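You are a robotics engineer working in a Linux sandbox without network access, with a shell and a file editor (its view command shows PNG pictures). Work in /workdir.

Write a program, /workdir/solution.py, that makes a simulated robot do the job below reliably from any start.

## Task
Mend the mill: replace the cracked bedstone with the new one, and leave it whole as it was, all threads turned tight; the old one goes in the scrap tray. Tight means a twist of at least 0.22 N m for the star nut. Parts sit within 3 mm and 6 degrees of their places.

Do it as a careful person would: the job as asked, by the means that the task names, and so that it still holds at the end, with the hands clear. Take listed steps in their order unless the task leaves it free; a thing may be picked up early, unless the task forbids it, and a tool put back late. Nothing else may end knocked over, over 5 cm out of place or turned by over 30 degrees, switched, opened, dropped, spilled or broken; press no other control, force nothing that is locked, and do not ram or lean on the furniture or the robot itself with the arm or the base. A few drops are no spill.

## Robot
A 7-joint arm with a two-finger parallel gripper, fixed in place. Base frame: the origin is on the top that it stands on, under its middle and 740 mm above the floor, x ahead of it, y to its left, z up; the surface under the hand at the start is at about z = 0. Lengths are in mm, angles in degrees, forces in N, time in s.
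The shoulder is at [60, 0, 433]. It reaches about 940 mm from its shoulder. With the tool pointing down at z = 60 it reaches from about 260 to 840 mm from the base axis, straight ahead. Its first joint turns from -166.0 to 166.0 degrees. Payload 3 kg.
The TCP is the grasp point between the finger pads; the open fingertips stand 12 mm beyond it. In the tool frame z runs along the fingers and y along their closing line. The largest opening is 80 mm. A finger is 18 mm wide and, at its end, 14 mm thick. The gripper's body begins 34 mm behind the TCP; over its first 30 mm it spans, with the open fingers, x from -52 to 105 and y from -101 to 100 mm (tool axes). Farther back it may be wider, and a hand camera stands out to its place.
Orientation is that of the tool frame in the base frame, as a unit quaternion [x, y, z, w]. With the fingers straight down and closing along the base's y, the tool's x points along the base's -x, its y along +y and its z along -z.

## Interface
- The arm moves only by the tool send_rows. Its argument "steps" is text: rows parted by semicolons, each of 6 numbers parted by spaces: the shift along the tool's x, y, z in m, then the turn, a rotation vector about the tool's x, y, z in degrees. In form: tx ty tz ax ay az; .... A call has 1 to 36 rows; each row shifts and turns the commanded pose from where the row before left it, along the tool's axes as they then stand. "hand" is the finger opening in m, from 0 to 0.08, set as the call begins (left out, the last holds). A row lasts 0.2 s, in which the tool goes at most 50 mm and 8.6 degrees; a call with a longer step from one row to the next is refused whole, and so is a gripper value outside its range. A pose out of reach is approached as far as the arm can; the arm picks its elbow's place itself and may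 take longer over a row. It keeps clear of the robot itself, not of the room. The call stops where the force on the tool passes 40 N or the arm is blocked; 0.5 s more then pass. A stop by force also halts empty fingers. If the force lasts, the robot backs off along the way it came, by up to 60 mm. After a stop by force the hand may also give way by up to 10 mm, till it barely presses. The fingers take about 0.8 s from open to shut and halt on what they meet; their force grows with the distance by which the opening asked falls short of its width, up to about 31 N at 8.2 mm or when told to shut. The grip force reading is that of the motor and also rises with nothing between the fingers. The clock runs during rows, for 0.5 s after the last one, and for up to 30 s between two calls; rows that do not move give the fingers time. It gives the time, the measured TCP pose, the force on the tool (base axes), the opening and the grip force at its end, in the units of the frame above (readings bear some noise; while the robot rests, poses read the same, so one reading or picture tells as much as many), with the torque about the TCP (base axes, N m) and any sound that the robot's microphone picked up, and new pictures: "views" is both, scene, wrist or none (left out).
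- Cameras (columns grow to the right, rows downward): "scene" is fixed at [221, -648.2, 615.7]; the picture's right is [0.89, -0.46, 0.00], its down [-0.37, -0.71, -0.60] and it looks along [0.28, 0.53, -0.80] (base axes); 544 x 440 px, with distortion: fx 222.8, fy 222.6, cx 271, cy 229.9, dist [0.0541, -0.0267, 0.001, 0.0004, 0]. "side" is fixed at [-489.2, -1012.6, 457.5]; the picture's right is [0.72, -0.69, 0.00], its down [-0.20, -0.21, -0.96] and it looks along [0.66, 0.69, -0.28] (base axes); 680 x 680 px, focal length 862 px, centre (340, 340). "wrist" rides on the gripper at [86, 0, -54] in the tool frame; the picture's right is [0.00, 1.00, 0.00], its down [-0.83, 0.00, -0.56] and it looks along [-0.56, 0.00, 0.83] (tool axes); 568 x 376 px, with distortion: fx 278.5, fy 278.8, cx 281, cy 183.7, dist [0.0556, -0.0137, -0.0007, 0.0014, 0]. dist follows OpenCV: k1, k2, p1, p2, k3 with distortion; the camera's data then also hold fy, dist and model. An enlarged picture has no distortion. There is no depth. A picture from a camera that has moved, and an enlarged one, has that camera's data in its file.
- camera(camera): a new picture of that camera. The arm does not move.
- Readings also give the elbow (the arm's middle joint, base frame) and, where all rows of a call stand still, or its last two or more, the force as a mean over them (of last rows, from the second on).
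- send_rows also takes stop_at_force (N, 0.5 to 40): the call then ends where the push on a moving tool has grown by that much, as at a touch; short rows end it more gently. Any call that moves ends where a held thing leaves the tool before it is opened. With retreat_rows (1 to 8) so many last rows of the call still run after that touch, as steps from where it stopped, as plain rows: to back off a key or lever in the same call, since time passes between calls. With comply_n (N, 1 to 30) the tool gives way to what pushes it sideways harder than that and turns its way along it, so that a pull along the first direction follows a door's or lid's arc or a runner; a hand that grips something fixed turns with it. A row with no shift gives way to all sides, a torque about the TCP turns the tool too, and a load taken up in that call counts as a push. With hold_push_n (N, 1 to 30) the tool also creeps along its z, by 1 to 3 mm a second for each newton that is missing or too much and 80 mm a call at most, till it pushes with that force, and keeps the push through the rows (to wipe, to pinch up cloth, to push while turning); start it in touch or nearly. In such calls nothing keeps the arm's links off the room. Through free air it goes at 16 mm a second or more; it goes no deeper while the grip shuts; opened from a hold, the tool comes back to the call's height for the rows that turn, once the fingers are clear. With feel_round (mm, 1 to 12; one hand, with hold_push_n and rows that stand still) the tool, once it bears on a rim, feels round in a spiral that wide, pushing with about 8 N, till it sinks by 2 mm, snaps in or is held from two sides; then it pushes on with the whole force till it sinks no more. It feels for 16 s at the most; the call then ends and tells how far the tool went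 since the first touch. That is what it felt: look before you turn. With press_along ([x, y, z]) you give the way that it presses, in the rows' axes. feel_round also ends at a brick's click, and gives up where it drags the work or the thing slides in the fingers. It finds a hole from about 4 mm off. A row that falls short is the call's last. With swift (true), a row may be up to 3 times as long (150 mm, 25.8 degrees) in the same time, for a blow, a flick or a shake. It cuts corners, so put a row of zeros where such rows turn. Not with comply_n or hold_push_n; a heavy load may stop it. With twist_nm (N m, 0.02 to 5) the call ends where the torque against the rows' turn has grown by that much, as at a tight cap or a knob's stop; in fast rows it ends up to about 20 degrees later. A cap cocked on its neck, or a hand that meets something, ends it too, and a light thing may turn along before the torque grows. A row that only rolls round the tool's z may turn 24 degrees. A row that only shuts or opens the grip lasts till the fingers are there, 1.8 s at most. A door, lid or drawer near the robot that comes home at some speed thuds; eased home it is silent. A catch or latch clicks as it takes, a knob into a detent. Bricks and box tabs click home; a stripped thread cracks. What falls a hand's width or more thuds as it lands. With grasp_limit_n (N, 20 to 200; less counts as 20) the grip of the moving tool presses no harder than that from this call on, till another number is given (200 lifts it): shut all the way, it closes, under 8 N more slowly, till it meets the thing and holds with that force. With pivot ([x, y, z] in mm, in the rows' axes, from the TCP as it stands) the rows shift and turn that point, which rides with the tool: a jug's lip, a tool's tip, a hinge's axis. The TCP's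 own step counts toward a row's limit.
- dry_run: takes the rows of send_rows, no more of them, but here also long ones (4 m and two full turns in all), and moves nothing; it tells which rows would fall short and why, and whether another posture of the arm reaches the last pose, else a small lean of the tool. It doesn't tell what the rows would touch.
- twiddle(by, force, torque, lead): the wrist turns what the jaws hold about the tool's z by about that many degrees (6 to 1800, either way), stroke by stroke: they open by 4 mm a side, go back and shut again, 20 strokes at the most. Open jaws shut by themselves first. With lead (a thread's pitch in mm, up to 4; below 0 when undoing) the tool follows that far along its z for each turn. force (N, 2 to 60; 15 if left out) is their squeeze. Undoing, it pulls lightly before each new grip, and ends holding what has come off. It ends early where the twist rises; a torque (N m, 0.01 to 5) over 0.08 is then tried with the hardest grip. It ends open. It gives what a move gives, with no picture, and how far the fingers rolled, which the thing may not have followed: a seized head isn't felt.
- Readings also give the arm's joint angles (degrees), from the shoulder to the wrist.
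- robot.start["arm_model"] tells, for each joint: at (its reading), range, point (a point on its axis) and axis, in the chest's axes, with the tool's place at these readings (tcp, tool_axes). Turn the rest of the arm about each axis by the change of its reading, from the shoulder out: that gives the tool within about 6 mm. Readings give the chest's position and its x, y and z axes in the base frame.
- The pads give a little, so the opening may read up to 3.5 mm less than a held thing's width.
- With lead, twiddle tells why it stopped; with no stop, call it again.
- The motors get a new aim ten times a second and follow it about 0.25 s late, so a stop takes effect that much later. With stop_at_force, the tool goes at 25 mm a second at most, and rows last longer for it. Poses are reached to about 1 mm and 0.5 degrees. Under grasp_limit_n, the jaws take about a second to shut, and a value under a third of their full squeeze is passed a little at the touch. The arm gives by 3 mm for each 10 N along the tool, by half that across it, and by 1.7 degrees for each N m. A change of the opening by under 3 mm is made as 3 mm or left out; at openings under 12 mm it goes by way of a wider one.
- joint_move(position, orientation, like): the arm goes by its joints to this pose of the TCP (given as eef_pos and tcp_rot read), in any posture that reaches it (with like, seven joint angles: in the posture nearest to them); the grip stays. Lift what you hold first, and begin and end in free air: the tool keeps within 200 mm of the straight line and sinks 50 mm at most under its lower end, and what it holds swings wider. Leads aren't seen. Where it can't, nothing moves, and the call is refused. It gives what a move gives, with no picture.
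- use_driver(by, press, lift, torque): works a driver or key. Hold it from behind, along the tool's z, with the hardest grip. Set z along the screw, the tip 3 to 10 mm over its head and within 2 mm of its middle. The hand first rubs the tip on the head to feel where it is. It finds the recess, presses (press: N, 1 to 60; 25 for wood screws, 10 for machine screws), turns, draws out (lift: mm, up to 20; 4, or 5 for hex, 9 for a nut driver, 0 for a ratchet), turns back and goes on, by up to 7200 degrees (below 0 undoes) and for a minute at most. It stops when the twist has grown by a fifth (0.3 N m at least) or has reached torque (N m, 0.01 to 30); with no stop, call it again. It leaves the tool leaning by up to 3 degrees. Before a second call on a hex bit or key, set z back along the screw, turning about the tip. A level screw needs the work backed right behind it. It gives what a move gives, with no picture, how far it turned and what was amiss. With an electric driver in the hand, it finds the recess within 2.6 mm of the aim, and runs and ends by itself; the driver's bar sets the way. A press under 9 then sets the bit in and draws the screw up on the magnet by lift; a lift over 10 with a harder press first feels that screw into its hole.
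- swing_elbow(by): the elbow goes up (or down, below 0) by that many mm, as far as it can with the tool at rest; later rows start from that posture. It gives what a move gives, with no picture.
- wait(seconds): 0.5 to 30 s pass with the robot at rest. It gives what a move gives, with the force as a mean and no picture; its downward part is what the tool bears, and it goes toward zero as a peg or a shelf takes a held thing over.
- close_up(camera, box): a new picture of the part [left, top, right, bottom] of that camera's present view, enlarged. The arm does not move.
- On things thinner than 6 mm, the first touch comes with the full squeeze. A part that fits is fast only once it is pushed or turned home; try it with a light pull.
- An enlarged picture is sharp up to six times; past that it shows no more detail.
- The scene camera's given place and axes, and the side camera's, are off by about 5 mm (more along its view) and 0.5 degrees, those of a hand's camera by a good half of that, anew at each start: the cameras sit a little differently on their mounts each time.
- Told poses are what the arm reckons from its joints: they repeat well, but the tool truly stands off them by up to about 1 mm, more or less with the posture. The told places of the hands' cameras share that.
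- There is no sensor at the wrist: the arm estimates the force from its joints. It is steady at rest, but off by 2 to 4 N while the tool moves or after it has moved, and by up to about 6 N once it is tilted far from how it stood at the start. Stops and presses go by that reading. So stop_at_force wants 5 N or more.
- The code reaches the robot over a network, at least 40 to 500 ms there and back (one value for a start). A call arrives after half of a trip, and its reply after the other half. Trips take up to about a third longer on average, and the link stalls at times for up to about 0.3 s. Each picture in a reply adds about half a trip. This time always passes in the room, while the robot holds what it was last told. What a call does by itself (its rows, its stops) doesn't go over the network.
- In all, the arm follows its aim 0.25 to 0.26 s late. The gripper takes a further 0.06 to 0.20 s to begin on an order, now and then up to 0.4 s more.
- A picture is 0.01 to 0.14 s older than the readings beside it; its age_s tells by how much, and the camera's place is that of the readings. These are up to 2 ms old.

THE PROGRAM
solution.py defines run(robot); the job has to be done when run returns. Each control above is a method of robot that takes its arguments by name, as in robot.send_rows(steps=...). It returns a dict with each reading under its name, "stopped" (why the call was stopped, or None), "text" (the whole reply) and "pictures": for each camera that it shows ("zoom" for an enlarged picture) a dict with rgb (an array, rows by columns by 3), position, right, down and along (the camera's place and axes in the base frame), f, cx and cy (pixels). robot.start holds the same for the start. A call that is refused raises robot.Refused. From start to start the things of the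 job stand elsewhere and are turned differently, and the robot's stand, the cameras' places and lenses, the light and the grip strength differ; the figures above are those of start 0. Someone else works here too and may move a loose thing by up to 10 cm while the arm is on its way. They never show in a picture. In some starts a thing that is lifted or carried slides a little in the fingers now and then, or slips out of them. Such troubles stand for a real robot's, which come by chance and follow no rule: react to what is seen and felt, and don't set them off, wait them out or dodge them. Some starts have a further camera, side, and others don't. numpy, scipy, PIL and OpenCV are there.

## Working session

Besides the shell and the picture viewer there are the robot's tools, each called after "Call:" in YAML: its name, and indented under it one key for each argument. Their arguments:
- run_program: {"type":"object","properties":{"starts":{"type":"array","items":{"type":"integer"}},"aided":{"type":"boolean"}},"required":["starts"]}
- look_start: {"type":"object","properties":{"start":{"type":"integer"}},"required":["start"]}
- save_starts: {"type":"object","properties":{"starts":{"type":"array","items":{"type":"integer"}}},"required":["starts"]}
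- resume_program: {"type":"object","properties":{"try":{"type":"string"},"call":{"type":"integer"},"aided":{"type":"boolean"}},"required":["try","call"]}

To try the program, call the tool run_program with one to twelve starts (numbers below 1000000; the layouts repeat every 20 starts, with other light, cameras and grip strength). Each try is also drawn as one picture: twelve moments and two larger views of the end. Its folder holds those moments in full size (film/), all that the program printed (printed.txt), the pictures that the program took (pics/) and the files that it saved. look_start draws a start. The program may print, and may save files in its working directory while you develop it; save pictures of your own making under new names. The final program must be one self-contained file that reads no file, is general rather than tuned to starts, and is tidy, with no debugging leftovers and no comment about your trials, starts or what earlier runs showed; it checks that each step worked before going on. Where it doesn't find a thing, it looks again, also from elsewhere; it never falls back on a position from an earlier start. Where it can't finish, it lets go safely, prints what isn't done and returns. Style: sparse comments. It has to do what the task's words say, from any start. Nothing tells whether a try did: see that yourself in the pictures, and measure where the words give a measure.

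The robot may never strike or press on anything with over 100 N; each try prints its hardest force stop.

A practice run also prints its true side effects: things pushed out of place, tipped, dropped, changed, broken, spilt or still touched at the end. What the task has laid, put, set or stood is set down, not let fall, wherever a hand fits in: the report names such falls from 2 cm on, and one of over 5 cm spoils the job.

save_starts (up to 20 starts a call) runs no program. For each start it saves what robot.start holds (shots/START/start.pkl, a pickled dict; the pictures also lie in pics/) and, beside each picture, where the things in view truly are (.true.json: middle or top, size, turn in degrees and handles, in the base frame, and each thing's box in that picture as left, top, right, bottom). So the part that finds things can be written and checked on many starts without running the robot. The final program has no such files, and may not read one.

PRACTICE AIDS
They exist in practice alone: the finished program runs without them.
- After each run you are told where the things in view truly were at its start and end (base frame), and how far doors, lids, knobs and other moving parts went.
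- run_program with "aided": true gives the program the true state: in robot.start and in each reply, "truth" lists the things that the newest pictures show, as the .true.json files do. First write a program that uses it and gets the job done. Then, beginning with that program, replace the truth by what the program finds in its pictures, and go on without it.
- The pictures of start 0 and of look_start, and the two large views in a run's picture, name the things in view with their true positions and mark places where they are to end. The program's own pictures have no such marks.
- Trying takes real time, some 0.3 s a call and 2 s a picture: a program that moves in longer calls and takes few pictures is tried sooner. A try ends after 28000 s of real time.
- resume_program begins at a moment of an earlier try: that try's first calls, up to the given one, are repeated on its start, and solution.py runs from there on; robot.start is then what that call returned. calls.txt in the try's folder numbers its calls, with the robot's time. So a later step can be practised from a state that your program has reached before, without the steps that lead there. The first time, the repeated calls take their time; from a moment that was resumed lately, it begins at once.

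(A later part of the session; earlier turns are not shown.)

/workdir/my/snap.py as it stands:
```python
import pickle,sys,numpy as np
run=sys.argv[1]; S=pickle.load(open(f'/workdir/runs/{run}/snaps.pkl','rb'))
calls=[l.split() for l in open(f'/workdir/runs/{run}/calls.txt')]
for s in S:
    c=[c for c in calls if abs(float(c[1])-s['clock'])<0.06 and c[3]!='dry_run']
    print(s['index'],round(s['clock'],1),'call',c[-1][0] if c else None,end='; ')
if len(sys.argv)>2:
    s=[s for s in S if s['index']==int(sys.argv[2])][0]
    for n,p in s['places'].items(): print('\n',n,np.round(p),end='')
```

```bash
cd /workdir && cat src/c_view.py; sed -n 1,330p src/d_job.py
```

```text
CAMERA_ON_TOOL = [86.2, 0.0, -54.1]


# A part's pose is [x, y, z, yaw, tilt, twist]: turns about z, the new y and its own axis.
def turned(pose):
    return tipped(pose[3], pose[4]) * spin(pose[5])


def placed(pose, points):
    return turned(pose).apply(points) + pose[:3]


class View:
    """A picture of the wrist camera. `mount` holds the camera's shift and turn from its told place."""

    def __init__(self, picture, arm_position, arm_rotation, gap, mount):
        self.told = arm_position + arm_rotation.apply(CAMERA_ON_TOOL)
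        self.told_axes = np.array([picture[k] for k in ('right', 'down', 'along')], float)
        self.focal = np.array([picture['f'], picture.get('fy', picture['f'])])
        self.middle = np.array([picture['cx'], picture['cy']])
        self.distortion = picture.get('dist', [0.0] * 5)
        self.mount = mount
        rgb = np.asarray(picture['rgb'], np.float32)
        self.clear = np.zeros(rgb.shape[:2], np.float32)
        self.clear[3:-3, 3:-3] = 1
        for side in (-1, 1):
            for block in (((0, 13), (15, 13), (0, -9), (15, -9)), ((7, -9), (16, -9), (19, -25), (32, -25))):
                corners = [(x, side * (gap / 2 + out), z) for x in (-10, 10) for out, z in block]
                pixels = self.project(arm_rotation.apply(corners) + arm_position)
                cv2.fillConvexPoly(self.clear, cv2.convexHull(pixels.astype(np.int32)), 0)
        self.smooth = cv2.GaussianBlur(rgb, (0, 0), 0.7)
        self.log = np.log(cv2.GaussianBlur(rgb, (0, 0), 1.2) + 8)
        dx, dy = (cv2.Sobel(self.log, -1, *order, scale=1 / 8) for order in ((1, 0), (0, 1)))
        tensor = np.stack([dx * dx - dy * dy, 2 * dx * dy, dx * dx + dy * dy], -1).sum(2)
        floor = max(6 * float(np.median(tensor[..., 2])), 4e-4)
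        tensor = cv2.GaussianBlur(tensor, (0, 0), 0.8)
        self.grain = tensor[..., :2] / (tensor[..., 2:] + floor) * self.clear[..., None]
        warmth = self.log[..., 0] - self.log[..., 2]
        self.foreign = np.clip((warmth - np.percentile(warmth[self.clear > 0], 20) - 0.1) / 0.15, 0, 1).astype(np.float32)

    def camera(self, mount=None):
        mount = self.mount if mount is None else mount
        return self.told + mount[:3] @ self.told_axes, Rotation.from_rotvec(mount[3:], degrees=True).as_matrix() @ self.told_axes

    def scale(self, place):
        return self.focal[0] / np.linalg.norm(self.told - place[:3])

    def project(self, points, mount=None):
        eye, axes = self.camera(mount)
        local = (points - eye) @ axes.T
        x, y = np.moveaxis(np.clip(local[..., :2] / np.maximum(local[..., 2:], 1), -1.4, 1.4), -1, 0)
        k1, k2, p1, p2, k3 = self.distortion
        r = x * x + y * y
        radial = 1 + r * (k1 + r * (k2 + r * k3))
        bent = [x * radial + 2 * p1 * x * y + p2 * (r + 2 * x * x), y * radial + p1 * (r + 2 * y * y) + 2 * p2 * x * y]
        return np.stack(bent, -1) * self.focal + self.middle

    def sample(self, image, pixels):
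        flat = pixels.reshape(-1, 2).astype(np.float32)
        padded = np.resize(flat, (len(flat) // 1024 + 1, 1024, 2))
        values = cv2.remap(image, padded, None, cv2.INTER_LINEAR)
        return values.reshape(-1, *image.shape[2:])[:len(flat)].reshape(*pixels.shape[:-1], *image.shape[2:])

    def outline(self, shape, pose, mount=None):
        """The shape's edges that face the camera: local points, their pixels and unit normals."""
        points, tangents, grooves = shape.edges(turned(pose).inv().apply(self.camera(mount)[0] - pose[:3]), self.focal[0])
        pixels = self.project(placed(pose, points), mount)
        along = self.project(placed(pose, points + 0.2 * tangents), mount) - pixels
        along /= np.linalg.norm(along, axis=1, keepdims=True) + 1e-9
        return points, pixels, along[:, ::-1] * [1, -1], grooves

    def support(self, shape, pose, shifts=np.zeros((1, 3))):
        """How well the picture's edges follow the shape's, for each shift of the pose (1 at best)."""
        points, _, normals, _ = self.outline(shape, pose)
        pixels = self.project(placed(pose, points) + shifts[:, None])
        double = np.stack([normals[:, 0] ** 2 - normals[:, 1] ** 2, 2 * normals[:, 0] * normals[:, 1]], 1)
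        shown = np.maximum(self.sample(self.clear, pixels).sum(1), 0.55 * len(points))
        return (self.sample(self.grain, pixels) * double).sum((1, 2)) / shown

    def contrast(self, shape, pose, shifts):
        """A coarse match, for each shift: how much of the shape's outline has the table outside it and not inside."""
        points, pixels, normals, _ = self.outline(shape, pose)
        normals *= np.sign(((pixels - pixels.mean(0)) * normals).sum(1, keepdims=True))
        some = slice(None, None, len(points) // 80 + 1)
        pixels = self.project(placed(pose, points[some]) + shifts[:, None])
        inner, outer = (self.sample(self.foreign, pixels + side * normals[some]) for side in (-4, 4))
        return (inner * (1.3 - outer) * self.sample(self.clear, pixels)).mean(1)

    def nearest_edges(self, pixels, normals, grooves, reach):
        steps = np.arange(-reach - 1, reach + 1.01, 0.5)
        line = pixels[:, None] + steps[:, None] * normals[:, None]
        colours = self.sample(self.smooth, line)
        change = np.linalg.norm(colours[:, 2:] - colours[:, :-2], axis=2)
        grey = colours[:, 1:-1].sum(2)
        change = np.where(grooves[:, None], grey.max(1, keepdims=True) - grey, change)
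        inner, offsets = change[:, 1:-1], steps[2:-2]
        peaks = (inner >= change[:, :-2]) & (inner > change[:, 2:])
        best = np.argmax(peaks * np.sqrt(inner) * np.exp(-(offsets / reach) ** 2), 1)
        rows = np.arange(len(pixels))
        before, peak, after = (change[rows, best + k] for k in range(3))
        offset = offsets[best] + np.clip(0.25 * (after - before) / (2 * peak - before - after + 1e-6), -0.25, 0.25)
        hits = pixels + offset[:, None] * normals
        double = np.stack([normals[:, 0] ** 2 - normals[:, 1] ** 2, 2 * normals[:, 0] * normals[:, 1]], 1)
        return hits, peaks[rows, best] * np.clip((self.sample(self.grain, hits) * double).sum(1), 0, 1)


def refine(views, shape, pose, spread, mount_spread=np.zeros(6), reaches=(4, 3, 2)):
    """Least-squares fit of a pose, and of the camera's mount if it is given a spread."""
    first, spread = np.r_[pose, views[0].mount], np.r_[spread, mount_spread]
    free = np.flatnonzero(spread)

    def unpack(q):
        values = first.copy()
        values[free] += q * spread[free]
        return values[:6], values[6:]

    def misfit(q):
        pose, mount = unpack(q)
        gaps = np.concatenate([((view.project(placed(pose, points), mount) - hits) * normals).sum(1)
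                               for view, points, normals, hits, _ in matches])
        weights = np.concatenate([match[4] for match in matches])
        return np.r_[weights * np.sign(gaps) * np.sqrt(np.log1p((gaps / 0.6) ** 2)), q]

    q = np.zeros(len(free))
    for reach in reaches:
        matches = []
        for view in views:
            points, pixels, normals, grooves = view.outline(shape, *unpack(q))
            matches.append((view, points, normals, *view.nearest_edges(pixels, normals, grooves, reach)))
        q = least_squares(misfit, q, max_nfev=15).x
    return unpack(q)


def fit(view, shape, pose, shifts, turns, spread, toll=0.0):
    """Tries all shifts (at a toll for each mm) and turns of a pose and refines the best. Gives the pose and its support."""
    trials = []
    for turn in turns:
        trial = pose + np.r_[0, 0, 0, turn]
        scores = view.support(shape, trial, shifts) - toll * np.linalg.norm(shifts, axis=1)
        trials.append((scores.max(), trial + np.r_[shifts[scores.argmax()], 0, 0, 0]))
    pose = refine([view], shape, max(trials, key=lambda t: t[0])[1], spread)[0]
    return pose, view.support(shape, pose)[0]


def search(view, shape, pose, reach, symmetry, taken=()):
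    """The best fit of a shape that rests on the table within reach of a pose, away from the taken discs."""
    step = max(4.6 / view.scale(pose), 3)
    shifts = lattice(span(reach, step), span(reach, step), [0])
    places = pose[:3] + shifts
    likely = view.sample(view.clear, view.project(places * [1, 1, 0.5])) > 0
    for x, y, radius, _ in taken:
        likely &= np.hypot(places[:, 0] - x, places[:, 1] - y) > radius
    shifts = shifts[likely]
    if not len(shifts):
        return pose, 0.0
    yaws = np.arange(0, symmetry or 1, 10.0)
    scores = np.array([view.contrast(shape, pose + [0, 0, 0, yaw, 0, 0], shifts) for yaw in yaws])
    fits = []
    for _ in range(5):
        turn, best = np.unravel_index(scores.argmax(), scores.shape)
        scores[:, np.linalg.norm(shifts - shifts[best], axis=1) < shape.size / 2] = -1
        near = span(1.4 * step, step / 3)
        turns = lattice(span(min(symmetry / 2, 45), 4) if symmetry else [0], [0], [0])
        fits.append(fit(view, shape, pose + [*shifts[best], yaws[turn], 0, 0], lattice(near, near, [0]), turns,
                        [3, 3, 0, 3 * bool(symmetry), 0, 0]))
    return max(fits, key=lambda found: found[1])


@dataclass(frozen=True, eq=False)
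class Thing:
    """`seat` and `rest` are the heights of its grip point, the origin of its shape, on the mill and on the table."""
    name: str
    shape: Shape
    symmetry: float   # the least turn that looks the same; 0 if it is round
    discs: tuple      # what it takes up on the table: (offset along its yaw, radius, height)
    seat: float = 0.0
    rest: float = 0.0
    width: float = 0.0
    lean: float = 0.0
    rest_tilt: float = 0.0
    tumbled: tuple = ()      # how else it may lie after a fall: (height, tilt, twist, how much better than upright that has to fit)
    side_grip: float = 0.0   # how far along its axis it is taken when it lies on its side

    @property
    def depth(self):
        return self.shape.origin[2]

    @property
    def opening(self):
        return min(self.width + 24, 80)


NUT = Thing('star nut', SHAPES['nut'], 60, ((0, 20, 20),), 178.5, 15, 35.7,
            tumbled=((4.6, 180, 0, -0.05), (17.7, 90, 30, 0.07)), side_grip=4)
COLLAR = Thing('collar', SHAPES['collar'], 0, ((0, 15, 8),), 161.5, 14.5, 29.3)
CRANK = Thing('crank', SHAPES['crank'], 360, ((-25, 18, 30), (0, 20, 65), (35, 16, 50), (75, 18, 40)), 148, 54.3, 22.4,
              rest_tilt=35, tumbled=((11.7, 90, 90, 0.05), (11.7, 90, -90, 0.05)), side_grip=-27)
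HOPPER = Thing('hopper', SHAPES['hopper'], 0, ((0, 40, 84),), 136, 86, 53.6, tumbled=((40, 90, 0, 0.07),))
# The spindle is too long for an upright hand to reach the stones.
RUNNER = Thing('runner stone', SHAPES['runner'], 180, ((0, 28, 18),), 92.5, 20, 55.5, lean=45,
               tumbled=((-2.7, 180, 0, 0.1), (28, 90, 0, 0.07)))
NEW_STONE = replace(RUNNER, name='new bedstone', shape=SHAPES['stone'], symmetry=90, seat=74.5)
OLD_STONE = replace(NEW_STONE, name='cracked bedstone', shape=SHAPES['old'], tumbled=RUNNER.tumbled[1:])
TRAY = Thing('scrap tray', SHAPES['tray'], 90, ((0, 82, 27),))
STACK = (NUT, COLLAR, CRANK, HOPPER, RUNNER)

ROBOT = [(0, 0, 230, 110), (*FIRST_AXIS, 110, 280)]
SPINDLE_TOP = 168.0
NUT_HOME = 169.5
PITCH = 1.5
STROKE = 240
SNUG = 0.33
TIGHT = 0.45
TRAY_FLOOR = 4.0
HOVER = 225.0
OVERVIEW = 420.0
SURE = 0.5
LEAN_UP, LEAN_DOWN = 50.0, -35.0   # as far as the hand can lean close to the table
TAPS = [(0, 0), *((1.3, a) for a in (0, 180, 60, 240, 120, 300)), (0, 0), *((2.5, a) for a in range(0, 360, 36))]


@dataclass
class Hold:
    part: Thing
    offset: np.ndarray   # the part's origin in the tool frame
    lean: float          # the hand's lean with the part upright
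    twist: float         # the part's yaw less the hand's
    tumbled: bool = False

    def hand(self, origin, yaw, tilt=0.0):
        lean = self.lean + tilt
        return np.array([*(origin[:3] - attitude(yaw, lean).apply(self.offset)), yaw, lean])

    def pose(self, arm):
        return np.array([*(arm.position + arm.rotation.apply(self.offset)), arm.aim[3], arm.aim[4] - self.lean, self.twist])


def hand_points(opening):
    points = [(x, s * (opening / 2 + out), z) for x in (-9, 9) for s in (-1, 1) for out, z in ((0, 12), (14, 12), (28, -20))]
    points += [(s * x, y, z) for s in (-1, 1) for x, z in ((20, -34), (26, -70), (30, -100)) for y in np.linspace(-101, 101, 13)]
    points += [(0, y, -34) for y in np.linspace(-101, 101, 13)]
    points += [(x, y, z) for y in (-16, 0, 16) for x, z in ((-52, -42), (-52, -80), (-36, -42), (45, -62), (60, -62), (75, -61), (97, -47), (110, -67))]
    points += [(*(r * heading(a)), z) for r, z in ((50, -110), (60, -140)) for a in range(0, 360, 20)]
    return np.array(points, float)


def wrist_centres(pose):
    """The centres of balls that fill the wrist and the end of the forearm, for some swings of the elbow."""
    tool, centres = attitude(*pose[3:]).apply(UP), []
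    for swing in (-22, 0, 22):
        root, along, left = forearm(pose, swing)
        hinge = unit(np.cross(along, tool) + 0.2 * left)
        wrist = root + 88 * unit(np.cross(hinge, tool))
        centres += [root, root - 45 * tool, wrist, wrist + 42 * hinge, wrist + 84 * hinge, wrist + 70 * hinge - 90 * along]
    return np.array(centres)


def room(pose, opening, discs):
    """The least distance of the hand and the wrist from upright discs (x, y, radius, height)."""
    discs = discs[np.argsort(np.linalg.norm(discs[:, :2] - pose[:2], axis=1) - discs[:, 2])[:400]]

    def distance(points):
        beside = np.linalg.norm(points[:, None, :2] - discs[:, :2], axis=2) - discs[:, 2]
        above = points[:, 2:] - discs[:, 3]
        return np.where((beside > 0) & (above > 0), np.hypot(beside, above), np.maximum(beside, above)).min()

    return min(distance(attitude(*pose[3:]).apply(hand_points(opening)) + pose[:3]), distance(wrist_centres(pose)) - 53)


def on_side(place):
    return 45 < place[4] < 135


def footprint(thing, place):
    if on_side(place):
        points = turned(place).apply(thing.shape.hull)
        return [(*place[:2], np.linalg.norm(points[:, :2], axis=1).max(), place[2] + points[:, 2].max())]
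    return [(*(place[:2] + along * heading(place[3])), r, h) for along, r, h in thing.discs]


class Job:
    def __init__(self, robot):
        self.robot = robot
        self.arm = Arm(robot)
        self.mount = np.zeros(6)
        self.mill = None
        self.clutter = []
        self.places = {}
        self.hold = None
        self.first_sight = None
        self.nut_home = None
        self.chosen = None
        self.shunned = []

    # The room. The mill's frame has x along the crank and y toward the leaflet behind the mill.
    def at(self, x, y, z):
        return placed(self.mill, [x, y, z])

    def mounted(self, place):
        return np.linalg.norm(place[:2] - self.mill[:2]) < 6

    def obstacles(self, but=(), mill=True):
        discs = ROBOT + self.clutter
        if mill:
            own = [(0, 0, 20, 172), (0, 0, 42, 136)] + [(x, y, 45, 50) for x in (-30, 30) for y in (-30, 30)]
            own += [(45, 0, 16, 147), (74, 0, 14, 179)] if self.mounted(self.places[CRANK]) else []
            discs += [(*self.at(x, y, 0)[:2], r, h) for x, y, r, h in own]
        for thing, place in self.places.items():
            if thing not in but and not self.mounted(place):
                discs += footprint(thing, place)
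        return np.array(discs, float)

    def map_clutter(self, overviews):
        """Takes all else that is not seen to be bare table for an obstacle, the taller the farther it reaches.
        What lies before the table's front edge gets a height below zero."""
        xs, ys = np.arange(-400, 521, 20), np.arange(-460, 401, 20)
        points = placed(self.mill, lattice(xs, ys, [0]))
        free = np.any([view.sample(view.clear * (1 - view.foreign), view.project(points)) > 0.5 for view in overviews], 0)
        for x, y, r, _ in self.obstacles()[len(ROBOT):]:
            free |= np.hypot(points[:, 0] - x, points[:, 1] - y) < r + 25
        free = free.reshape(len(xs), -1)
        drop = (np.cumsum(free, 1) == 0) & (ys < ys[free.any(0)].min() + 40)
        depth = 20 * cv2.distanceTransform(np.uint8(~free & ~drop), cv2.DIST_L2, 5)
        heights = np.where(drop, -50, np.minimum(2.5 * depth + 20, 280))
        self.clutter = [(x, y, 14, height) for (x, y, _), height in zip(points[~free.ravel()], heights[~free])]

    # Moving.
    def route(self, pose):
        arm = self.arm
        z = max(HOVER, SPINDLE_TOP + 27 + self.hold.part.depth) if self.hold else HOVER
        first, last = (within_reach(at_height(p, max(z, p[2]))) for p in (arm.aim, np.asarray(pose, float)))
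        middle = (first + last) / 2
        middle[:2] = FIRST_AXIS + (radius(first) + radius(last)) / 2 * heading((azimuth(first) + azimuth(last)) / 2)
        return [at_height(arm.aim, max(arm.aim[2], z - 100)), first, middle, last]

    def travel(self, pose, **options):
        self.go(*self.route(pose), step=25 if self.hold else 40, **options)
        self.arm.lift_elbow()
        if np.abs(self.arm.aim - pose).max() > 0.01:
            self.go(pose, step=25, **options)

    def go(self, *poses, **options):
        arrived = self.arm.go(*poses, **options)
        self.check_grip()
        if not arrived:
            raise OutOfReach('something is in the way of the arm')

    def check_grip(self):
        if self.hold and self.arm.gap < self.hold.part.width - 6:
            raise Slipped(f'the {self.hold.part.name} slips out of the fingers')

    def reachable(self, poses):
        self.chosen = None
        for pose in poses:
            failed = any(np.all(np.abs(pose - other) < [25, 25, 25, 20, 6]) for other in self.shunned)
            if not failed and self.arm.reaches(*self.route(pose), raised(pose, 90), pose):
                self.chosen = pose.copy()
                return pose
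        raise OutOfReach('no safe pose is within reach')

    # Seeing.
    def look(self):
        arm = self.arm
        arm.move(views='wrist')
        self.check_grip()
        return View(arm.reply['pictures']['wrist'], arm.position, arm.rotation, arm.gap, self.mount)

    def look_closely(self, view, place, size):
        """An enlarged view of what the last view shows round a place."""
        arm, frame = self.arm, np.array(view.clear.shape[::-1])
        half = frame / 2 * min(view.scale(place) * max(size, 70) / 170, 0.9)
        middle = np.clip(view.project(place[:3] * [1, 1, 0.5]), half, frame - half)
        reply = self.robot.close_up(camera='wrist', box=[int(edge) for edge in (*(middle - half), *(middle + half))])
        return View(reply['pictures']['zoom'], arm.position, arm.rotation, arm.gap, self.mount)

    def look_down_on(self, place, height, turn=0.0):
        """A view from above a place; None if that is out of reach."""
        pose = within_reach(np.array([*place[:2], height, easy_yaw(place, azimuth(place) + turn), 20]))
        if not self.arm.reaches(*self.route(pose), pose):
            self.arm.unwind()
            if not self.arm.reaches(*self.route(pose), pose):
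                return None
        self.travel(pose)
        return self.look()

    def sweep(self):
        yield self.look()
        start = azimuth(self.arm.position)
        self.go(at_height(self.arm.aim, max(self.arm.aim[2], OVERVIEW)), hand=0.08)
        for lean in (10, -10):
            for angle in sorted(range(-90, 91, 30), key=lambda angle: abs(angle - start)):
                pose = np.array([*(FIRST_AXIS + 305 * heading(angle)), OVERVIEW + 30, angle, lean])
                if self.arm.reaches(*self.route(pose)):
                    self.travel(pose)
                    yield self.look()

    def find_mill(self):
        shape = SHAPES['mill']
        for view in self.sweep():
            ahead = np.array([*(view.told[:2] + 230 * heading(self.arm.aim[3])), 0, 0, 0, 0])
            pose, support = search(view, shape, ahead, 450, 90)
            if support < SURE:
                continue
            self.go(at_height(self.arm.aim, max(self.arm.aim[2], OVERVIEW)), hand=0.08)
            view = self.look_down_on(pose, OVERVIEW)
            if view is None:
                continue
            self.mill, support = fit(view, shape, pose, lattice(span(12, 2), span(12, 2), [0]), [[0, 0, 0]], [3, 3, 0, 2, 0, 0])
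            crank, _ = fit(view, CRANK.shape, raised(self.mill, CRANK.seat), lattice(span(4, 1), span(4, 1), [0]),
                           lattice(range(0, 360, 90), [0], [0]), [1, 1, 0, 2, 0, 0])
            if support > SURE:
                self.mill[3] = wrap(self.mill[3] + 90 * round((crank[3] - self.mill[3]) / 90))
                return view
        raise Trouble('the mill is nowhere to be seen')

    def calibrate(self, overviews):
        """Fits the mill's place and the camera's mount together to views from three sides. False if these do not agree."""
        shape, views = SHAPES['mill'], []
        for turn in (-90, 0, 90):
            self.travel([*self.at(0, 0, 250), easy_yaw(self.mill, self.mill[3] + 30, 90) + turn, 0])
            views.append(self.look())
        shifts = lattice(span(16, 1), span(16, 1), [0])
        poses, supports = zip(*(fit(view, shape, self.mill, shifts, [[0, 0, 0]], [3, 3, 0, 1, 0, 0]) for view in views))
        middle = (poses[0] + poses[2]) / 2
        self.mount[:3] = np.mean([view.told_axes @ (middle - pose)[:3] for view, pose in zip(views, poses)], 0)
        self.mill, self.mount[:] = refine(overviews + views, shape, middle, [4, 4, 0, 2, 0, 0], [2, 2, 2, 0.25, 0.25, 0.25], (7, 5, 3, 2, 2))
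        return all(view.support(shape, self.mill)[0] > max(SURE, 0.88 * alone) for view, alone in zip(views, supports))

    def survey(self):
        self.mount[:] = 0
        overviews = [self.find_mill()]
        for x, y in ((200, -60), (150, -220), (-50, -220)):
            view = self.look_down_on(self.at(x, y, 0), OVERVIEW)
            overviews += [view] if view else []
        if not self.calibrate(overviews[:1] * 2 + overviews[-1:]):
            return False
        for part in (*STACK, OLD_STONE):
            self.places[part] = raised(self.mill, NUT_HOME if part is NUT else part.seat)
        for thing in (TRAY, NEW_STONE):
            self.places[thing] = np.array([*self.at(130, -60, thing.rest), 0, 0, 0])
            place, support = max((self.search(thing, view, self.places[thing], 360) for view in overviews), key=lambda found: found[1])
            if support > SURE:
                self.places[thing] = place
            else:
                self.find(thing)
        self.map_clutter(overviews)
        return True

    def search(self, thing, view, near, reach, tumbled=()):
        """The best fit on the table, of the thing upright or in one of the other ways to lie."""
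        taken = self.obstacles(but=(thing, TRAY) if thing is OLD_STONE else (thing,))
        fits = []
        for height, tilt, twist, toll in ((thing.rest, thing.rest_tilt, 0, 0), *tumbled):
            guess = np.array([*near[:2], height, near[3], tilt, twist])
            symmetry = 360 if on_side(guess) else thing.symmetry
            found, support = search(view, thing.shape, guess, reach, symmetry, taken)
            found[3] = near[3] + wrap(found[3] - near[3], symmetry or 360)
            fits.append((support - toll, found, support))
        return max(fits, key=lambda found: found[0])[1:]

    def find(self, thing):
        """Looks for a thing on the table, first where it was and then all round the mill."""
        near = [(self.places[thing], 260, turn, 140) for turn in (0, 90)]
        far = [(self.at(x, y, 0), 340, 45, 400) for x, y in ((150, -150), (-100, -150), (250, 30), (-100, 30), (0, -330), (300, -250))]
        for place, height, turn, reach in near + far:
            view = self.look_down_on(place, height, turn)
            if view:
                found, support = self.search(thing, view, self.places[thing], reach, thing.tumbled)
                if support > 0.38 and thing.tumbled:
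                    size = thing.shape.size
                    found, support = self.search(thing, self.look_closely(view, found, size), found, size / 2, thing.tumbled)
                if support > SURE:
                    self.places[thing] = found
                    return
        raise Trouble(f'the {thing.name} is nowhere to be seen')

    def confirm(self, thing, view):
        """Whether a thing is about where it was; if so, its place is brought up to date."""
        place = self.places[thing]
        turns = bool(thing.symmetry) or on_side(place)
        found, support = fit(view, thing.shape, place, lattice(span(9, 1.5), span(9, 1.5), [0]), lattice(span(16 * turns, 4), [0], [0]),
                             [3, 3, 0, 3 * turns, 0, 0])
        if support > SURE:
            self.places[thing] = found
        return support > SURE

    def see_on_spindle(self, part):
        """The part's pose on the spindle, seen from above; None if it is not there."""
        lowest = NUT_HOME if part is NUT else part.seat
        heights = np.arange(-3, SPINDLE_TOP + part.depth - lowest, 1.5)
        yaws = span(part.symmetry / 2, 3)
        guess = np.array([*self.at(0, 0, lowest), self.places[part][3], 0, 0])
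        for turn in (0, -40):
            yaw = easy_yaw(self.mill, self.mill[3] - (90 if part.lean else 0) + turn)
            self.travel([*self.at(0, 0, HOVER), yaw, 0])
            found, support = fit(self.look(), part.shape, guess, lattice([0], [0], heights), lattice(yaws, [0], [0]),
```

```bash
cd /workdir && sed -n 331,800p src/d_job.py
```

```text
                                 [0.3, 0.3, 3, 3 * bool(part.symmetry), 0, 0])
            if support > 0.42 and found[2] > lowest - 7:
                return np.array([*self.mill[:2], *found[2:]])
        return None

    def locate(self, part):
        if self.mounted(self.places[part]):
            found = self.see_on_spindle(part)
            if found is not None:
                riding = part is CRANK and abs(wrap(found[3] - self.mill[3], 180)) > 8
                seated = abs(found[2] - part.seat) < (4 if part is NUT else 5) and not riding
                self.places[part] = at_height(found, part.seat) if seated else found
                return
        self.find(part)

    def see_in_hand(self, slide):
        """How the held part lies in the fingers, as [x, z, lean, twist]; None if the picture does not tell."""
        arm, hold = self.arm, self.hold
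        part, view = hold.part, self.look()
        shifts = arm.rotation.apply(lattice(span(min(slide, 9), 1.5), [0], np.arange(-min(slide, 6), slide + 1, 1.5)))
        turns = lattice([0], [0] if part.lean else span(12, 4), span(12, 4) if part.symmetry > 60 else [0])
        pose, support = fit(view, part.shape, hold.pose(arm), shifts, turns, [2, 2, 2, 0, 3, 3 * bool(part.symmetry)], 0.01)
        x, _, z = arm.rotation.inv().apply(pose[:3] - arm.position)
        return np.array([x, z, arm.aim[4] - pose[4], pose[5]]) if support > 0.45 else None

    def update_hold(self):
        """Takes over any slide since the grasp; comparing two sights cancels the camera's errors."""
        sight = self.see_in_hand(15)
        if sight is not None:
            hold, seen = self.first_sight
            x, z, lean, twist = sight - seen
            slid = np.hypot(x, z) > 1.5 or abs(lean) > (4 if hold.part.lean else 1.5)
            self.hold = replace(hold, offset=hold.offset + np.array([x, 0, z]) * slid, lean=hold.lean + lean * slid,
                                twist=sight[3] if hold.part.symmetry > 60 else hold.twist)

    # Handling.
    def usual_grip(self, part):
        """The hand's pose at the part's seat: a leaning hand comes from the front, as nearly as the wrist likes."""
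        poses = [np.array([*self.at(0, 0, part.seat), self.mill[3] + turn, part.lean]) for turn in range(-90 if part.lean else 0, 1, 15)]
        return min(poses, key=awkward)

    def all_grips(self, part):
        """The hand poses round a part, first those of the lean that suits best. That of a tumbled part lets it be tipped up."""
        place = self.places[part]
        yaws = place[3] + np.arange(0, 360, part.symmetry) if part in (NUT, CRANK) else self.mill[3] + np.arange(0, 360, 15)
        if on_side(place):
            x, y, z = placed(place, part.side_grip * UP)
            ways = (0, LEAN_UP - 5 * (part is CRANK)), (180, LEAN_DOWN), (0, 0)
            grips = [(x, y, max(z, 20), place[3] + turn, lean) for turn, lean in ways]
        elif place[4] == 180:
            # Taken across the tips of its lobes, the nut comes to stand on two of them.
            yaws += 30 * (part is NUT)
            grips = [(*(place[:2] + 4 * bool(lean) * heading(yaw)), 18, yaw, lean) for lean in (LEAN_UP, 0) for yaw in yaws]
        else:
            others = () if self.mounted(place) or part is CRANK else (0,) if part.lean else (12, -12, 22, -20)
            leans = [part.lean, *others]
            grips = [(*place[:3], yaw, lean + place[4]) for lean in leans for yaw in yaws]
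        return [np.array([x, y, z, easy_yaw(place, yaw), lean]) for x, y, z, yaw, lean in grips]

    def grips(self, part):
        """The grips that leave room, the best first."""
        place, poses, options = self.places[part], self.all_grips(part), []
        discs = self.obstacles(but=(part,), mill=not self.mounted(place))
        usual = self.usual_grip(part)[3]
        for pose in poses:
            on_mill = wrap(pose[3] + self.mill[3] - place[3] - usual, part.symmetry if 0 < part.symmetry < 180 else 360)
            space = room(pose, part.opening, discs)
            cost = abs(on_mill) / 15 + abs(wrap(pose[3] - usual)) / 45 - min(space, 12)
            if space > -6:
                options.append((-min(space, 3 if part.lean else 9), awkward(pose), abs(pose[4] - poses[0][4]), cost, pose))
        return [option[4] for option in sorted(options, key=lambda option: option[:4])]

    def approach(self, part):
        """Brings the open fingers round a part. False if it is not where it was."""
        arm = self.arm
        pose = self.reachable(self.grips(part))
        if self.mounted(self.places[part]):
            self.travel(at_height(pose, HOVER), hand=part.opening / 1000)
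            self.go(raised(pose, 30), within=1.5)
        else:
            cramped = room(pose, part.opening, self.obstacles(but=(part, TRAY))) < 12
            self.travel(at_height(pose, HOVER) if cramped else raised(pose, 90), hand=part.opening / 1000, within=1.5)
            if arm.lower(raised(pose, 35)) > 3.5:
                self.shunned.append(self.chosen)
                return False
            if not self.confirm(part, self.look()):
                return False
            turn, pose = min(((wrap(grip[3] - pose[3]), grip) for grip in self.all_grips(part) if grip[4] == pose[4]), key=lambda g: abs(g[0]))
            pose[3] = arm.aim[3] + turn
            self.go(raised(pose, 30))
        return arm.lower(pose) < 3.5

    def grasp(self, part):
        arm, place = self.arm, self.places[part]
        offset = arm.rotation.inv().apply(place[:3] - arm.position) * [1, 0, 1]
        tumbled = place[4] > 45
        tilt = -place[4] if on_side(place) and arm.aim[4] < -20 else place[4]
        twist = place[5] + (place[3] - arm.aim[3]) * (-1 if place[4] == 180 else 1)
        self.hold = Hold(part, offset, arm.aim[4] - tilt, 30.0 * tumbled if part is NUT else twist, tumbled)
        arm.jaws(0)
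        self.check_grip()
        expected = np.array([*offset[::2], self.hold.lean, self.hold.twist])
        sight = None if self.mounted(place) else self.see_in_hand(3)
        trusted = sight is not None and np.all(np.abs(sight - expected)[:3] < 4)
        self.first_sight = self.hold, sight if trusted else expected

    def lift_off(self):
        arm = self.arm
        clear = SPINDLE_TOP + 22 + self.hold.part.depth if self.mounted(arm.position) else arm.aim[2] + 60
        if arm.aim[2] < clear - 12:
            arm.move(raised(arm.aim, 12), stop_at_force=20)
            self.check_grip()
            self.go(at_height(arm.aim, clear), step=15)

    def pick(self, part):
        if self.hold:
            return
        if self.mounted(self.places[part]):
            self.locate(part)
        for _ in range(4):
            if self.approach(part):
                self.grasp(part)
                self.lift_off()
                return
            self.go(raised(self.arm.aim, 60))
            self.locate(part)
        raise Trouble(f'the fingers do not get round the {part.name}')

    def release(self):
        part, pose = self.hold.part, self.hold.pose(self.arm)
        self.places[part] = np.array([*pose[:3], pose[3] + pose[5], 0, 0])
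        self.hold = None
        self.arm.jaws(part.opening)
        return part

    def set_down(self, pose, floor=0.0):
        """Lowers the held part till it touches and lets go. False, still holding it, if it meets something too early."""
        arm = self.arm
        self.travel(raised(pose, 90))
        planned = self.hold.pose(arm)
        self.update_hold()
        pose = self.hold.hand(planned - [0, 0, 90, 0, 0, 0], pose[3], planned[4])
        self.go(raised(pose, 85))
        left = arm.lower(pose, beyond=12, force=6)
        self.check_grip()
        if left > 8:
            self.go(raised(pose, 90))
            return False
        part = self.release()
        self.places[part][[2, 4]] = part.rest + floor, part.rest_tilt
        self.go(raised(arm.aim, 40), step=20)
        self.go(raised(arm.aim, 60))
        if not self.confirm(part, self.look()):
            self.find(part)
        return True

    def needed_later(self, part):
        """The hand poses to which a parked part has to leave room."""
        poses = [self.usual_grip(NEW_STONE)]
        if part is not NEW_STONE and not self.mounted(self.places[NEW_STONE]):
            poses += self.grips(NEW_STONE)[:1]
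        if part is not RUNNER and self.mounted(self.places[RUNNER]) and self.mounted(self.places[OLD_STONE]):
            poses += islice(self.parking_spots(Hold(RUNNER, np.zeros(3), RUNNER.lean, 0.0)), 1)
        return poses

    def parking_spots(self, hold, next_lean=None):
        """Hand poses that set a held part on free table: near the mill, far from the edge and not beyond the tray."""
        part, later = hold.part, self.needed_later(hold.part)
        nearest = 340 if next_lean is None else 470
        next_lean = part.lean + part.rest_tilt if next_lean is None else next_lean
        spared = [(*self.places[TRAY][:2], 110, 20), *((*pose[:2], 50, 20) for pose in later)]
        discs = np.r_[self.obstacles(but=(part,)), spared]
        spots = lattice(range(-160, 391, 30), range(-340, 51, 30), range(-180, 180, 45))
        origins = placed(self.mill, spots * [1, 1, 0]) + part.rest * UP
        to_edge = np.linalg.norm(origins[:, None, :2] - discs[discs[:, 3] < 0, :2], axis=2).min(1, initial=220)
        ways = np.linspace(self.mill[:2], origins[:, :2], 12)
        over_tray = np.linalg.norm(ways - self.places[TRAY][:2], axis=2).min(0) < 110
        cramped = np.maximum(nearest - np.linalg.norm(origins[:, :2] - FIRST_AXIS, axis=1), 0)
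        order = np.argsort(np.hypot(spots[:, 0], spots[:, 1]) / 60 + np.abs(wrap(spots[:, 2] + 45)) / 60 - to_edge / 20 + 5 * over_tray + cramped / 10)
        for needed, choosy in ((20, True), (6, True), (3, False)):
            for origin, turn, margin in zip(origins[order], spots[order, 2], to_edge[order]):
                if margin < 60 + 3 * needed or not 340 < radius(origin) < (700 if choosy else 760):
                    continue
                yaw = easy_yaw(origin, self.mill[3] + turn)
                own = np.array(footprint(part, np.r_[origin, yaw + hold.twist, 0]))
                space = (np.linalg.norm(own[:, None, :2] - discs[:, :2], axis=2) - own[:, 2:3] - discs[:, 2]).min()
                if space < needed + 10:
                    continue
                poses = hold.hand(origin, yaw, part.rest_tilt), np.array([*origin, yaw, next_lean])
                if choosy and (any(map(awkward, poses)) or any(room(pose, 80, own) < needed for pose in later)):
                    continue
                if all(room(pose, part.opening, discs) > needed for pose in poses):
                    yield poses[0]

    def stand_up(self):
        """Tips a tumbled part up by quarter turns of the hand, setting it down after each. An upright hand only brings it to more room."""
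        arm, part = self.arm, self.hold.part
        lean = arm.aim[4]
        first, last = (LEAN_DOWN, LEAN_UP) if lean < -20 else (LEAN_UP, LEAN_DOWN if lean > 20 else 0)
        pose = self.reachable(self.parking_spots(Hold(part, np.zeros(3), last - part.rest_tilt, 0.0), first))
        self.travel(raised(pose, 70))
        if lean > 20 and lean - self.hold.lean > 135:
            arm.lower(self.hold.hand(at_height(pose, part.shape.size / 2), pose[3], last - self.hold.lean), beyond=12, force=6)
            self.check_grip()
            self.places[part] = edge = self.hold.pose(arm)
            regrip = np.array([*placed(edge, part.side_grip * UP), pose[3], first])
            self.hold = None
            arm.jaws(arm.gap + 12)
            for stage, rise in zip(np.linspace(arm.aim, regrip, 5)[1:], (2, 3, 2, 0)):
                self.go(raised(stage, rise))
                arm.lift_elbow()
            self.hold = Hold(part, np.zeros(3), first - edge[4], 0.0, True)
            arm.jaws(0)
            self.go(raised(regrip, 30))
            for stage in np.linspace(arm.aim, raised(pose, 30), 4)[1:]:
                self.go(stage)
                arm.lift_elbow()
        arm.lower(raised(pose, part.side_grip), beyond=part.rest, force=6)
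        self.recover()

    def park(self):
        blocked = []
        for _ in range(3):
            pose = self.reachable(p for p in self.parking_spots(self.hold) if all(np.linalg.norm(p[:2] - b) > 90 for b in blocked))
            if self.set_down(pose):
                return
            blocked.append(pose[:2])
        raise Trouble(f'there is no room for the {self.hold.part.name}')

    def in_tray(self):
        tray = self.places[TRAY]
        return np.abs(turned(tray).inv().apply(self.places[OLD_STONE][:3] - tray[:3])[:2]).max() < 34

    def put_in_tray(self):
        tray, discs = self.places[TRAY], self.obstacles(but=(TRAY,))
        # Tilting the stone keeps the leaning hand above the tray's walls.
        tilt = -12 if self.hold.lean > 30 else 0
        origin = raised(tray, OLD_STONE.rest + TRAY_FLOOR - tilt / 2)
        poses = [self.hold.hand(origin, easy_yaw(tray, tray[3] + turn), tilt) for turn in range(0, 360, 15)]
        poses.sort(key=lambda pose: abs(wrap(pose[3] - tray[3] - 45, 90)) / 5 - min(room(pose, 80, discs), 25) + 12 * awkward(pose))
        if not self.set_down(self.reachable(poses), TRAY_FLOOR):
            self.park()
        if not self.confirm(TRAY, self.look()):
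            self.find(TRAY)

    def pass_tip(self, pose):
        """Taps the held part on the spindle's tip, in rings round a pose, till the tip enters its hole."""
        arm, highest = self.arm, 0.0
        for distance, angle in TAPS:
            aim = pose + [*(distance * heading(pose[3] + angle)), 0, 0, 0]
            if highest:
                self.go(raised(arm.aim, 3.5), at_height(aim, arm.aim[2] + 3.5))
            left = arm.lower(aim)
            self.check_grip()
            if left < max(2, highest - 2.5):
                return True
            highest = max(highest, left)
        return False

    def slide_home(self, pose):
        """Slides the held part down the spindle, feeling for the way where it sticks. True once it is seated."""
        arm, part = self.arm, self.hold.part
        for attempt in range(5):
            left = arm.lower(np.array([*arm.aim[:2], pose[2], *arm.aim[3:]]), beyond=10, force=10)
            self.check_grip()
            if left < 2.8 or part is NUT:
                return True
            if attempt % 2 and left < 14 and part.symmetry > 60:
                arm.press(*(arm.aim + [0, 0, 0, turn, 0] for turn in (5, -5, 0)))
            elif attempt < 4:
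                arm.press(feel_round=4)
            self.check_grip()
        return False

    def put_on(self):
        arm, part, yaw = self.arm, self.hold.part, self.mill[3]
        usual = self.usual_grip(part)[3]
        seat, rise = self.at(0, 0, part.seat), SPINDLE_TOP + part.depth - part.seat
        turns = np.arange(0, 360, 180 if self.hold.tumbled else part.symmetry or 45)
        turns = sorted(turns, key=lambda turn: abs(wrap(yaw + turn - self.hold.twist - usual)) + 60 * (turn != 0 and not 0 < part.symmetry < 180))
        poses = [self.hold.hand(seat, easy_yaw(seat, yaw + turn - self.hold.twist)) for turn in turns]
        discs = self.obstacles(but=(part,), mill=False)
        pose = self.reachable(sorted(poses, key=lambda pose: (room(pose, part.opening, discs) < 0, awkward(pose))))
        yaw = pose[3] + self.hold.twist
        self.travel(raised(pose, rise + 25))
        for _ in range(3):
            self.update_hold()
            pose = self.hold.hand(seat, yaw - self.hold.twist)
            self.go(raised(pose, rise + 8), within=1.2)
            # Fingers low on the crank's sleeve stop at the hopper's rim; sideways ones must back out from under its arm.
            sideways = self.hold.tumbled
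            short = 30 if sideways else max(part.seat - 1 - pose[2], 0) * (part is CRANK)
            if self.pass_tip(raised(pose, rise - 4.5)) and self.slide_home(raised(pose, short)):
                self.release()
                self.places[part][:3] = seat
                if sideways:
                    self.go(arm.aim - [*(40 * arm.rotation.apply(UP)), 0, 0], step=4)
                return
            self.lift_off()
        raise Trouble(f'the {part.name} does not go onto the spindle')

    def recover(self):
        """Opens the hand and looks where the part has got to."""
        part, pose = self.hold.part, self.hold.pose(self.arm)
        self.release()
        self.places[part][2] = part.seat if self.mounted(pose) else part.rest
        self.go(at_height(self.arm.aim, max(self.arm.aim[2], HOVER if self.mounted(pose) else 130)), step=20)
        self.locate(part)

    def persist(self, step, *arguments):
        """Repeats a step, recovering from slips and poses out of reach, until it tells that it has worked."""
        for _ in range(9):
            try:
                if step(*arguments):
                    return
            except Slipped:
                self.recover()
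            except OutOfReach:
                self.shunned += [] if self.chosen is None else [self.chosen]
                self.arm.unwind()
        raise Trouble('a step fails again and again')

    # The nut is turned in strokes: open, roll back, shut, roll.
    def stroke(self, yaw, height, way, **options):
        arm = self.arm
        arm.jaws(50)
        self.go([*self.at(0, 0, height), arm.aim[3], 0], [*self.at(0, 0, height), yaw, 0])
        arm.jaws(0)
        if abs(arm.gap - NUT.width) > 6:
            raise Trouble('the fingers miss the star nut')
        return arm.move([*self.at(0, 0, height + way * PITCH * STROKE / 360), yaw + way * STROKE, 0], **options)

    def reach_nut(self, turn):
        """Brings the open fingers round the seated nut, square to its lobes. Gives the nut's height."""
        nut = self.see_on_spindle(NUT)
        if nut is None:
            raise Trouble('the star nut is not on the spindle')
        yaw = easy_yaw(self.mill, nut[3], 60) + turn
        self.travel([*self.at(0, 0, 200), yaw, 0], hand=0.06, within=1.2)
        if self.arm.lower([*self.at(0, 0, NUT_HOME), yaw, 0]) > 3.5:
            raise Trouble('the fingers do not get round the star nut')
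        return nut[2]

    def unscrew(self):
        arm = self.arm
        self.nut_home = self.reach_nut(-STROKE / 2)
        yaw = arm.aim[3]
        for count in range(18):
            height = min(NUT_HOME + count * PITCH * STROKE / 360, NUT.seat)
            self.stroke(yaw, height, 1)
            if height >= NUT.seat:
                self.places[NUT] = np.array([*arm.position, arm.aim[3], 0, 0])
                self.grasp(NUT)
                free = arm.move(raised(arm.aim, 10), step=2.5, stop_at_force=8)
                self.check_grip()
                if free:
                    self.lift_off()
                    return
                self.hold = None
        raise Trouble('the star nut does not come off')

    def screw_on(self):
        arm = self.arm
        yaw = easy_yaw(self.mill, arm.aim[3], 60) + STROKE / 2
        for count in range(7):
            if not self.stroke(yaw, NUT.seat - count * PITCH * STROKE / 360, -1, twist_nm=0.6):
                break
        for _ in range(4):
            if 'torque asked for' in arm.twiddle(by=720, force=20, lead=PITCH, torque=SNUG):
                break
        arm.jaws(50)
        self.go([*arm.aim[:3], easy_yaw(self.mill, self.mill[3]), 0])
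        return True

    def twist_at(self, yaw):
        self.arm.move([*self.arm.aim[:3], yaw, 0], pause=2)
        return self.arm.reply['wrist_torque'][2]

    def tighten(self):
        """Turns the nut by single degrees until the mean twist is well over that of the free wrist."""
        arm = self.arm
        if abs(self.reach_nut(8) - self.nut_home) > 1.5:
            raise Trouble('the star nut does not go home')
        yaw = arm.aim[3] - 8
        twists = [np.mean([self.twist_at(yaw + turn) for turn in (4, 2, 1, 0)])] * 6
        arm.jaws(0)
        while np.mean(twists[-6:]) - twists[0] < TIGHT and len(twists) < 50:
            twists.append(self.twist_at(arm.aim[3] - 1))
        arm.jaws(50)
        self.go(at_height(arm.aim, HOVER))
        return np.mean(twists[-6:]) - twists[0] >= TIGHT

    # The steps of the job; each tells whether it has worked.
    def take_off(self, part):
        if self.mounted(self.places[part]):
            if part is NUT and not self.hold and self.places[NUT][2] < NUT.seat - 4:
                self.unscrew()
            else:
                self.pick(part)
            self.park()
        return not self.mounted(self.places[part])

    def scrap(self):
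        if not self.in_tray():
            self.pick(OLD_STONE)
            if self.hold.tumbled:
                self.stand_up()
            else:
                self.put_in_tray()
        return self.in_tray()

    def refit(self, part):
        self.pick(part)
        tumbled = self.hold.tumbled
        if tumbled and (part is not CRANK or abs(self.arm.aim[4]) < 20):
            self.stand_up()
            return False
        if part.lean and self.hold.lean < part.lean - 20:
            self.park()
            return False
        self.put_on()
        self.go(at_height(self.arm.aim, HOVER), step=25)
        self.locate(part)
        place = self.places[part]
        askew = wrap(place[3] - self.mill[3], part.symmetry) if part.symmetry > 60 else 0
        return self.mounted(place) and place[2] == part.seat and abs(askew) < 3.5 and not tumbled

    def steps(self):
        return [('looking the mill over', self.survey),
                *((f'taking off the {part.name}', self.take_off, part) for part in STACK),
                ('scrapping the cracked bedstone', self.scrap),
                *((f'fitting the {part.name}', self.refit, part) for part in (NEW_STONE, *STACK[::-1])),
                ('screwing the star nut down', self.screw_on),
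                ('tightening the star nut', self.tighten)]

    def let_go(self):
        arm = self.arm
        with suppress(Trouble, self.robot.Refused):
            if self.hold:
                self.lift_off()
                self.park()
        with suppress(Trouble, self.robot.Refused):
            if self.hold and arm.gap > 10:
                arm.lower(at_height(arm.aim, 15))
            self.hold = None
            arm.jaws(arm.gap + 20)
            arm.move(at_height(arm.aim, max(arm.aim[2], HOVER + 50)), stop_at_force=20)


def run(robot):
    job = Job(robot)
    steps = job.steps()
    for index, (_, *step) in enumerate(steps):
        try:
            job.persist(*step)
        except (Trouble, robot.Refused) as trouble:
            job.let_go()
            print(f'Stopped: {trouble}. Not done: {", ".join(name for name, *_ in steps[index:])}.')
            return
    job.arm.move(raised(job.arm.aim, 80))
    print('The mill is mended.')
```

```bash
cd /workdir && ls runs/037_start213 runs/037_start213/pics | head -30; grep -n "star nut" runs/037_start213/trace.txt | cut -c1-190 | sed -n 1,200p | grep -v "s roll\|s step\|s pause\|s hand" | head -60; cat my/t30.py
```

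```text
runs/037_start213:
calls.txt
film
film.png
log.pkl
pics
printed.txt
snaps.pkl
solution.py
trace.txt

runs/037_start213/pics:
000_scene.json
000_scene.png
000_side.json
000_side.png
000_wrist.json
000_wrist.png
001_wrist.json
001_wrist.png
006_wrist.json
006_wrist.png
011_wrist.json
011_wrist.png
015_wrist.json
015_wrist.png
018_wrist.json
018_wrist.png
022_wrist.json
022_wrist.png
50:> take_off star nut
52:    > see_on_spindle star nut
102:    > grasp star nut
116:    <! set_down Slipped('the star nut slips out of the fingers')
117:  <! park Slipped('the star nut slips out of the fingers')
118:<! take_off Slipped('the star nut slips out of the fingers')
122:  > locate star nut
123:    > find star nut
137:> take_off star nut
758:> refit star nut
759:  > pick star nut
760:    > approach star nut
767:> refit star nut
768:  > pick star nut
769:    > approach star nut
776:> refit star nut
777:  > pick star nut
778:    > approach star nut
785:> refit star nut
786:  > pick star nut
787:    > approach star nut
794:> refit star nut
795:  > pick star nut
796:    > approach star nut
803:> refit star nut
804:  > pick star nut
805:    > approach star nut
812:> refit star nut
813:  > pick star nut
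814:    > approach star nut
821:> refit star nut
822:  > pick star nut
823:    > approach star nut
830:> refit star nut
831:  > pick star nut
832:    > approach star nut
import pickle,time
exec(''.join(open(f'/workdir/src/{f}').read() for f in ('a_arm.py','b_shapes.py','c_view.py','d_job.py')))
T={t.name:t for t in (*STACK,OLD_STONE,NEW_STONE,TRAY)}
def job(run,i):
    s=[s for s in pickle.load(open(f'runs/{run}/snaps.pkl','rb')) if s['index']==i][0]
    j=Job.__new__(Job); j.mill=s['mill']; j.clutter=s['clutter']; j.places={T[n]:p for n,p in s['places'].items()}; return j
if __name__=='__main__':
    j=job('036_start210',11); t=time.time()
    for p in j.grips(COLLAR)[:6]: print(p.round(),round(room(p,COLLAR.opening,j.obstacles(but=(COLLAR,))),1))
    print(time.time()-t, room(np.array([597.0,84.5,14.5,-74.9,12.0]),53,j.obstacles(but=(COLLAR,))))
```

```bash
cd /workdir && sed -n 108,137p runs/037_start213/trace.txt | cut -c1-210; sed -n 758,768p runs/037_start213/trace.txt | cut -c1-210; python my/snap.py 037_start213 | tail -5; ls runs/037_start213/film
```

```text
      162s step [171.3,324.1,205.0,224.9,0.0] e [-0.3,-0.1,0.9] F [0.8,-0.4,-0.4] Tz 0.06 gap 35.5 sw 46 
    < lift_off None 
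  < unscrew None 
  > park
    > reachable .
    < reachable [404.6,161.3,15.0,-0.0,0.0] 
    > set_down [404.6,161.3,15.0,-0.0,0.0]
      165s step [215.9,304.7,225.9,186.3,-0.3] e [0.0,0.0,0.0] F [-0.4,0.2,-0.2] Tz -0.11 gap 0.0 sw 42 stopped in row 7: the held thing left the tool; the commande heard: thud
    <! set_down Slipped('the star nut slips out of the fingers')
  <! park Slipped('the star nut slips out of the fingers')
<! take_off Slipped('the star nut slips out of the fingers')
> recover
  166s pause,hand [215.9,304.7,225.9,186.3,-0.3] e [0.2,-0.1,-0.1] F [-0.2,-0.1,-0.2] Tz -0.01 gap 59.2 sw 42 
  167s step [215.9,304.7,225.9,186.3,-0.3] e [0.2,-0.1,-0.1] F [-0.2,-0.1,-0.2] Tz -0.01 gap 59.2 sw 42 
  > locate star nut
    > find star nut
      172s step [215.9,304.7,260.0,62.9,20.0] e [-0.5,0.5,-0.1] F [0.2,-0.2,-1.2] Tz -0.02 gap 59.2 sw 19 
      173s views [215.9,304.7,260.0,62.9,20.0] e [-0.6,0.3,-0.2] F [0.1,-0.2,-1.2] Tz -0.02 gap 59.2 sw 19 
      PIC 10
      SEARCH nut [123.2,271.4,15.0,227.6,0.0,0.0] support 0.35 ERR [-274.8,-187.6,-8.0] yaw 17.6 true tilt 90
      SEARCH nut [122.2,273.3,4.6,220.6,180.0,0.0] support 0.43 ERR [-275.8,-185.7,-8.4] yaw 10.6 true tilt 90
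      SEARCH nut [347.8,399.6,17.7,309.1,90.0,30.0] support 0.36 ERR [-53.3,-55.6,-0.3] yaw 9.1 true tilt 90
      PIC 11 zoom
      SEARCH nut [126.1,277.3,15.0,132.7,0.0,0.0] support 0.19 ERR [-271.9,-181.7,-8.0] yaw -17.3 true tilt 90
      SEARCH nut [118.9,277.4,4.6,165.8,180.0,0.0] support 0.20 ERR [-279.1,-181.6,-8.4] yaw 15.8 true tilt 90
      SEARCH nut [103.4,284.4,17.7,225.3,90.0,30.0] support 0.51 ERR [-291.1,-171.1,-0.3] yaw -14.7 true tilt 90
    < find None [103.4,284.4,17.7,225.3,90.0,30.0]
  < locate None [103.4,284.4,17.7,225.3,90.0,30.0]
< recover None 
> take_off star nut
> refit star nut
  > pick star nut
    > approach star nut
      > reachable ()
      <! reachable OutOfReach('no safe pose is within reach')
    <! approach OutOfReach('no safe pose is within reach')
  <! pick OutOfReach('no safe pose is within reach')
<! refit OutOfReach('no safe pose is within reach')
658s step [171.3,324.1,380.0,45.0,0.0] e [-0.0,0.3,0.4] F [-0.9,-0.4,-1.2] Tz -0.06 gap 53.5 sw 20 
> refit star nut
  > pick star nut
0 0.0 call None; 1 38.5 call 24; 2 172.8 call 81; 3 211.5 call 100; 4 252.2 call 122; 5 291.5 call 143; 6 331.1 call 165; 7 372.9 call 188; 8 421.9 call 215; 9 471.1 call 241; 10 517.4 call 267; 11 610.6 call 311; 12 655.2 call 338; 00_0s.png
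01_25s.png
02_60s.png
03_98s.png
04_127s.png
05_165s.png
06_211s.png
07_266s.png
08_335s.png
09_464s.png
10_577s.png
11_680s.png
```

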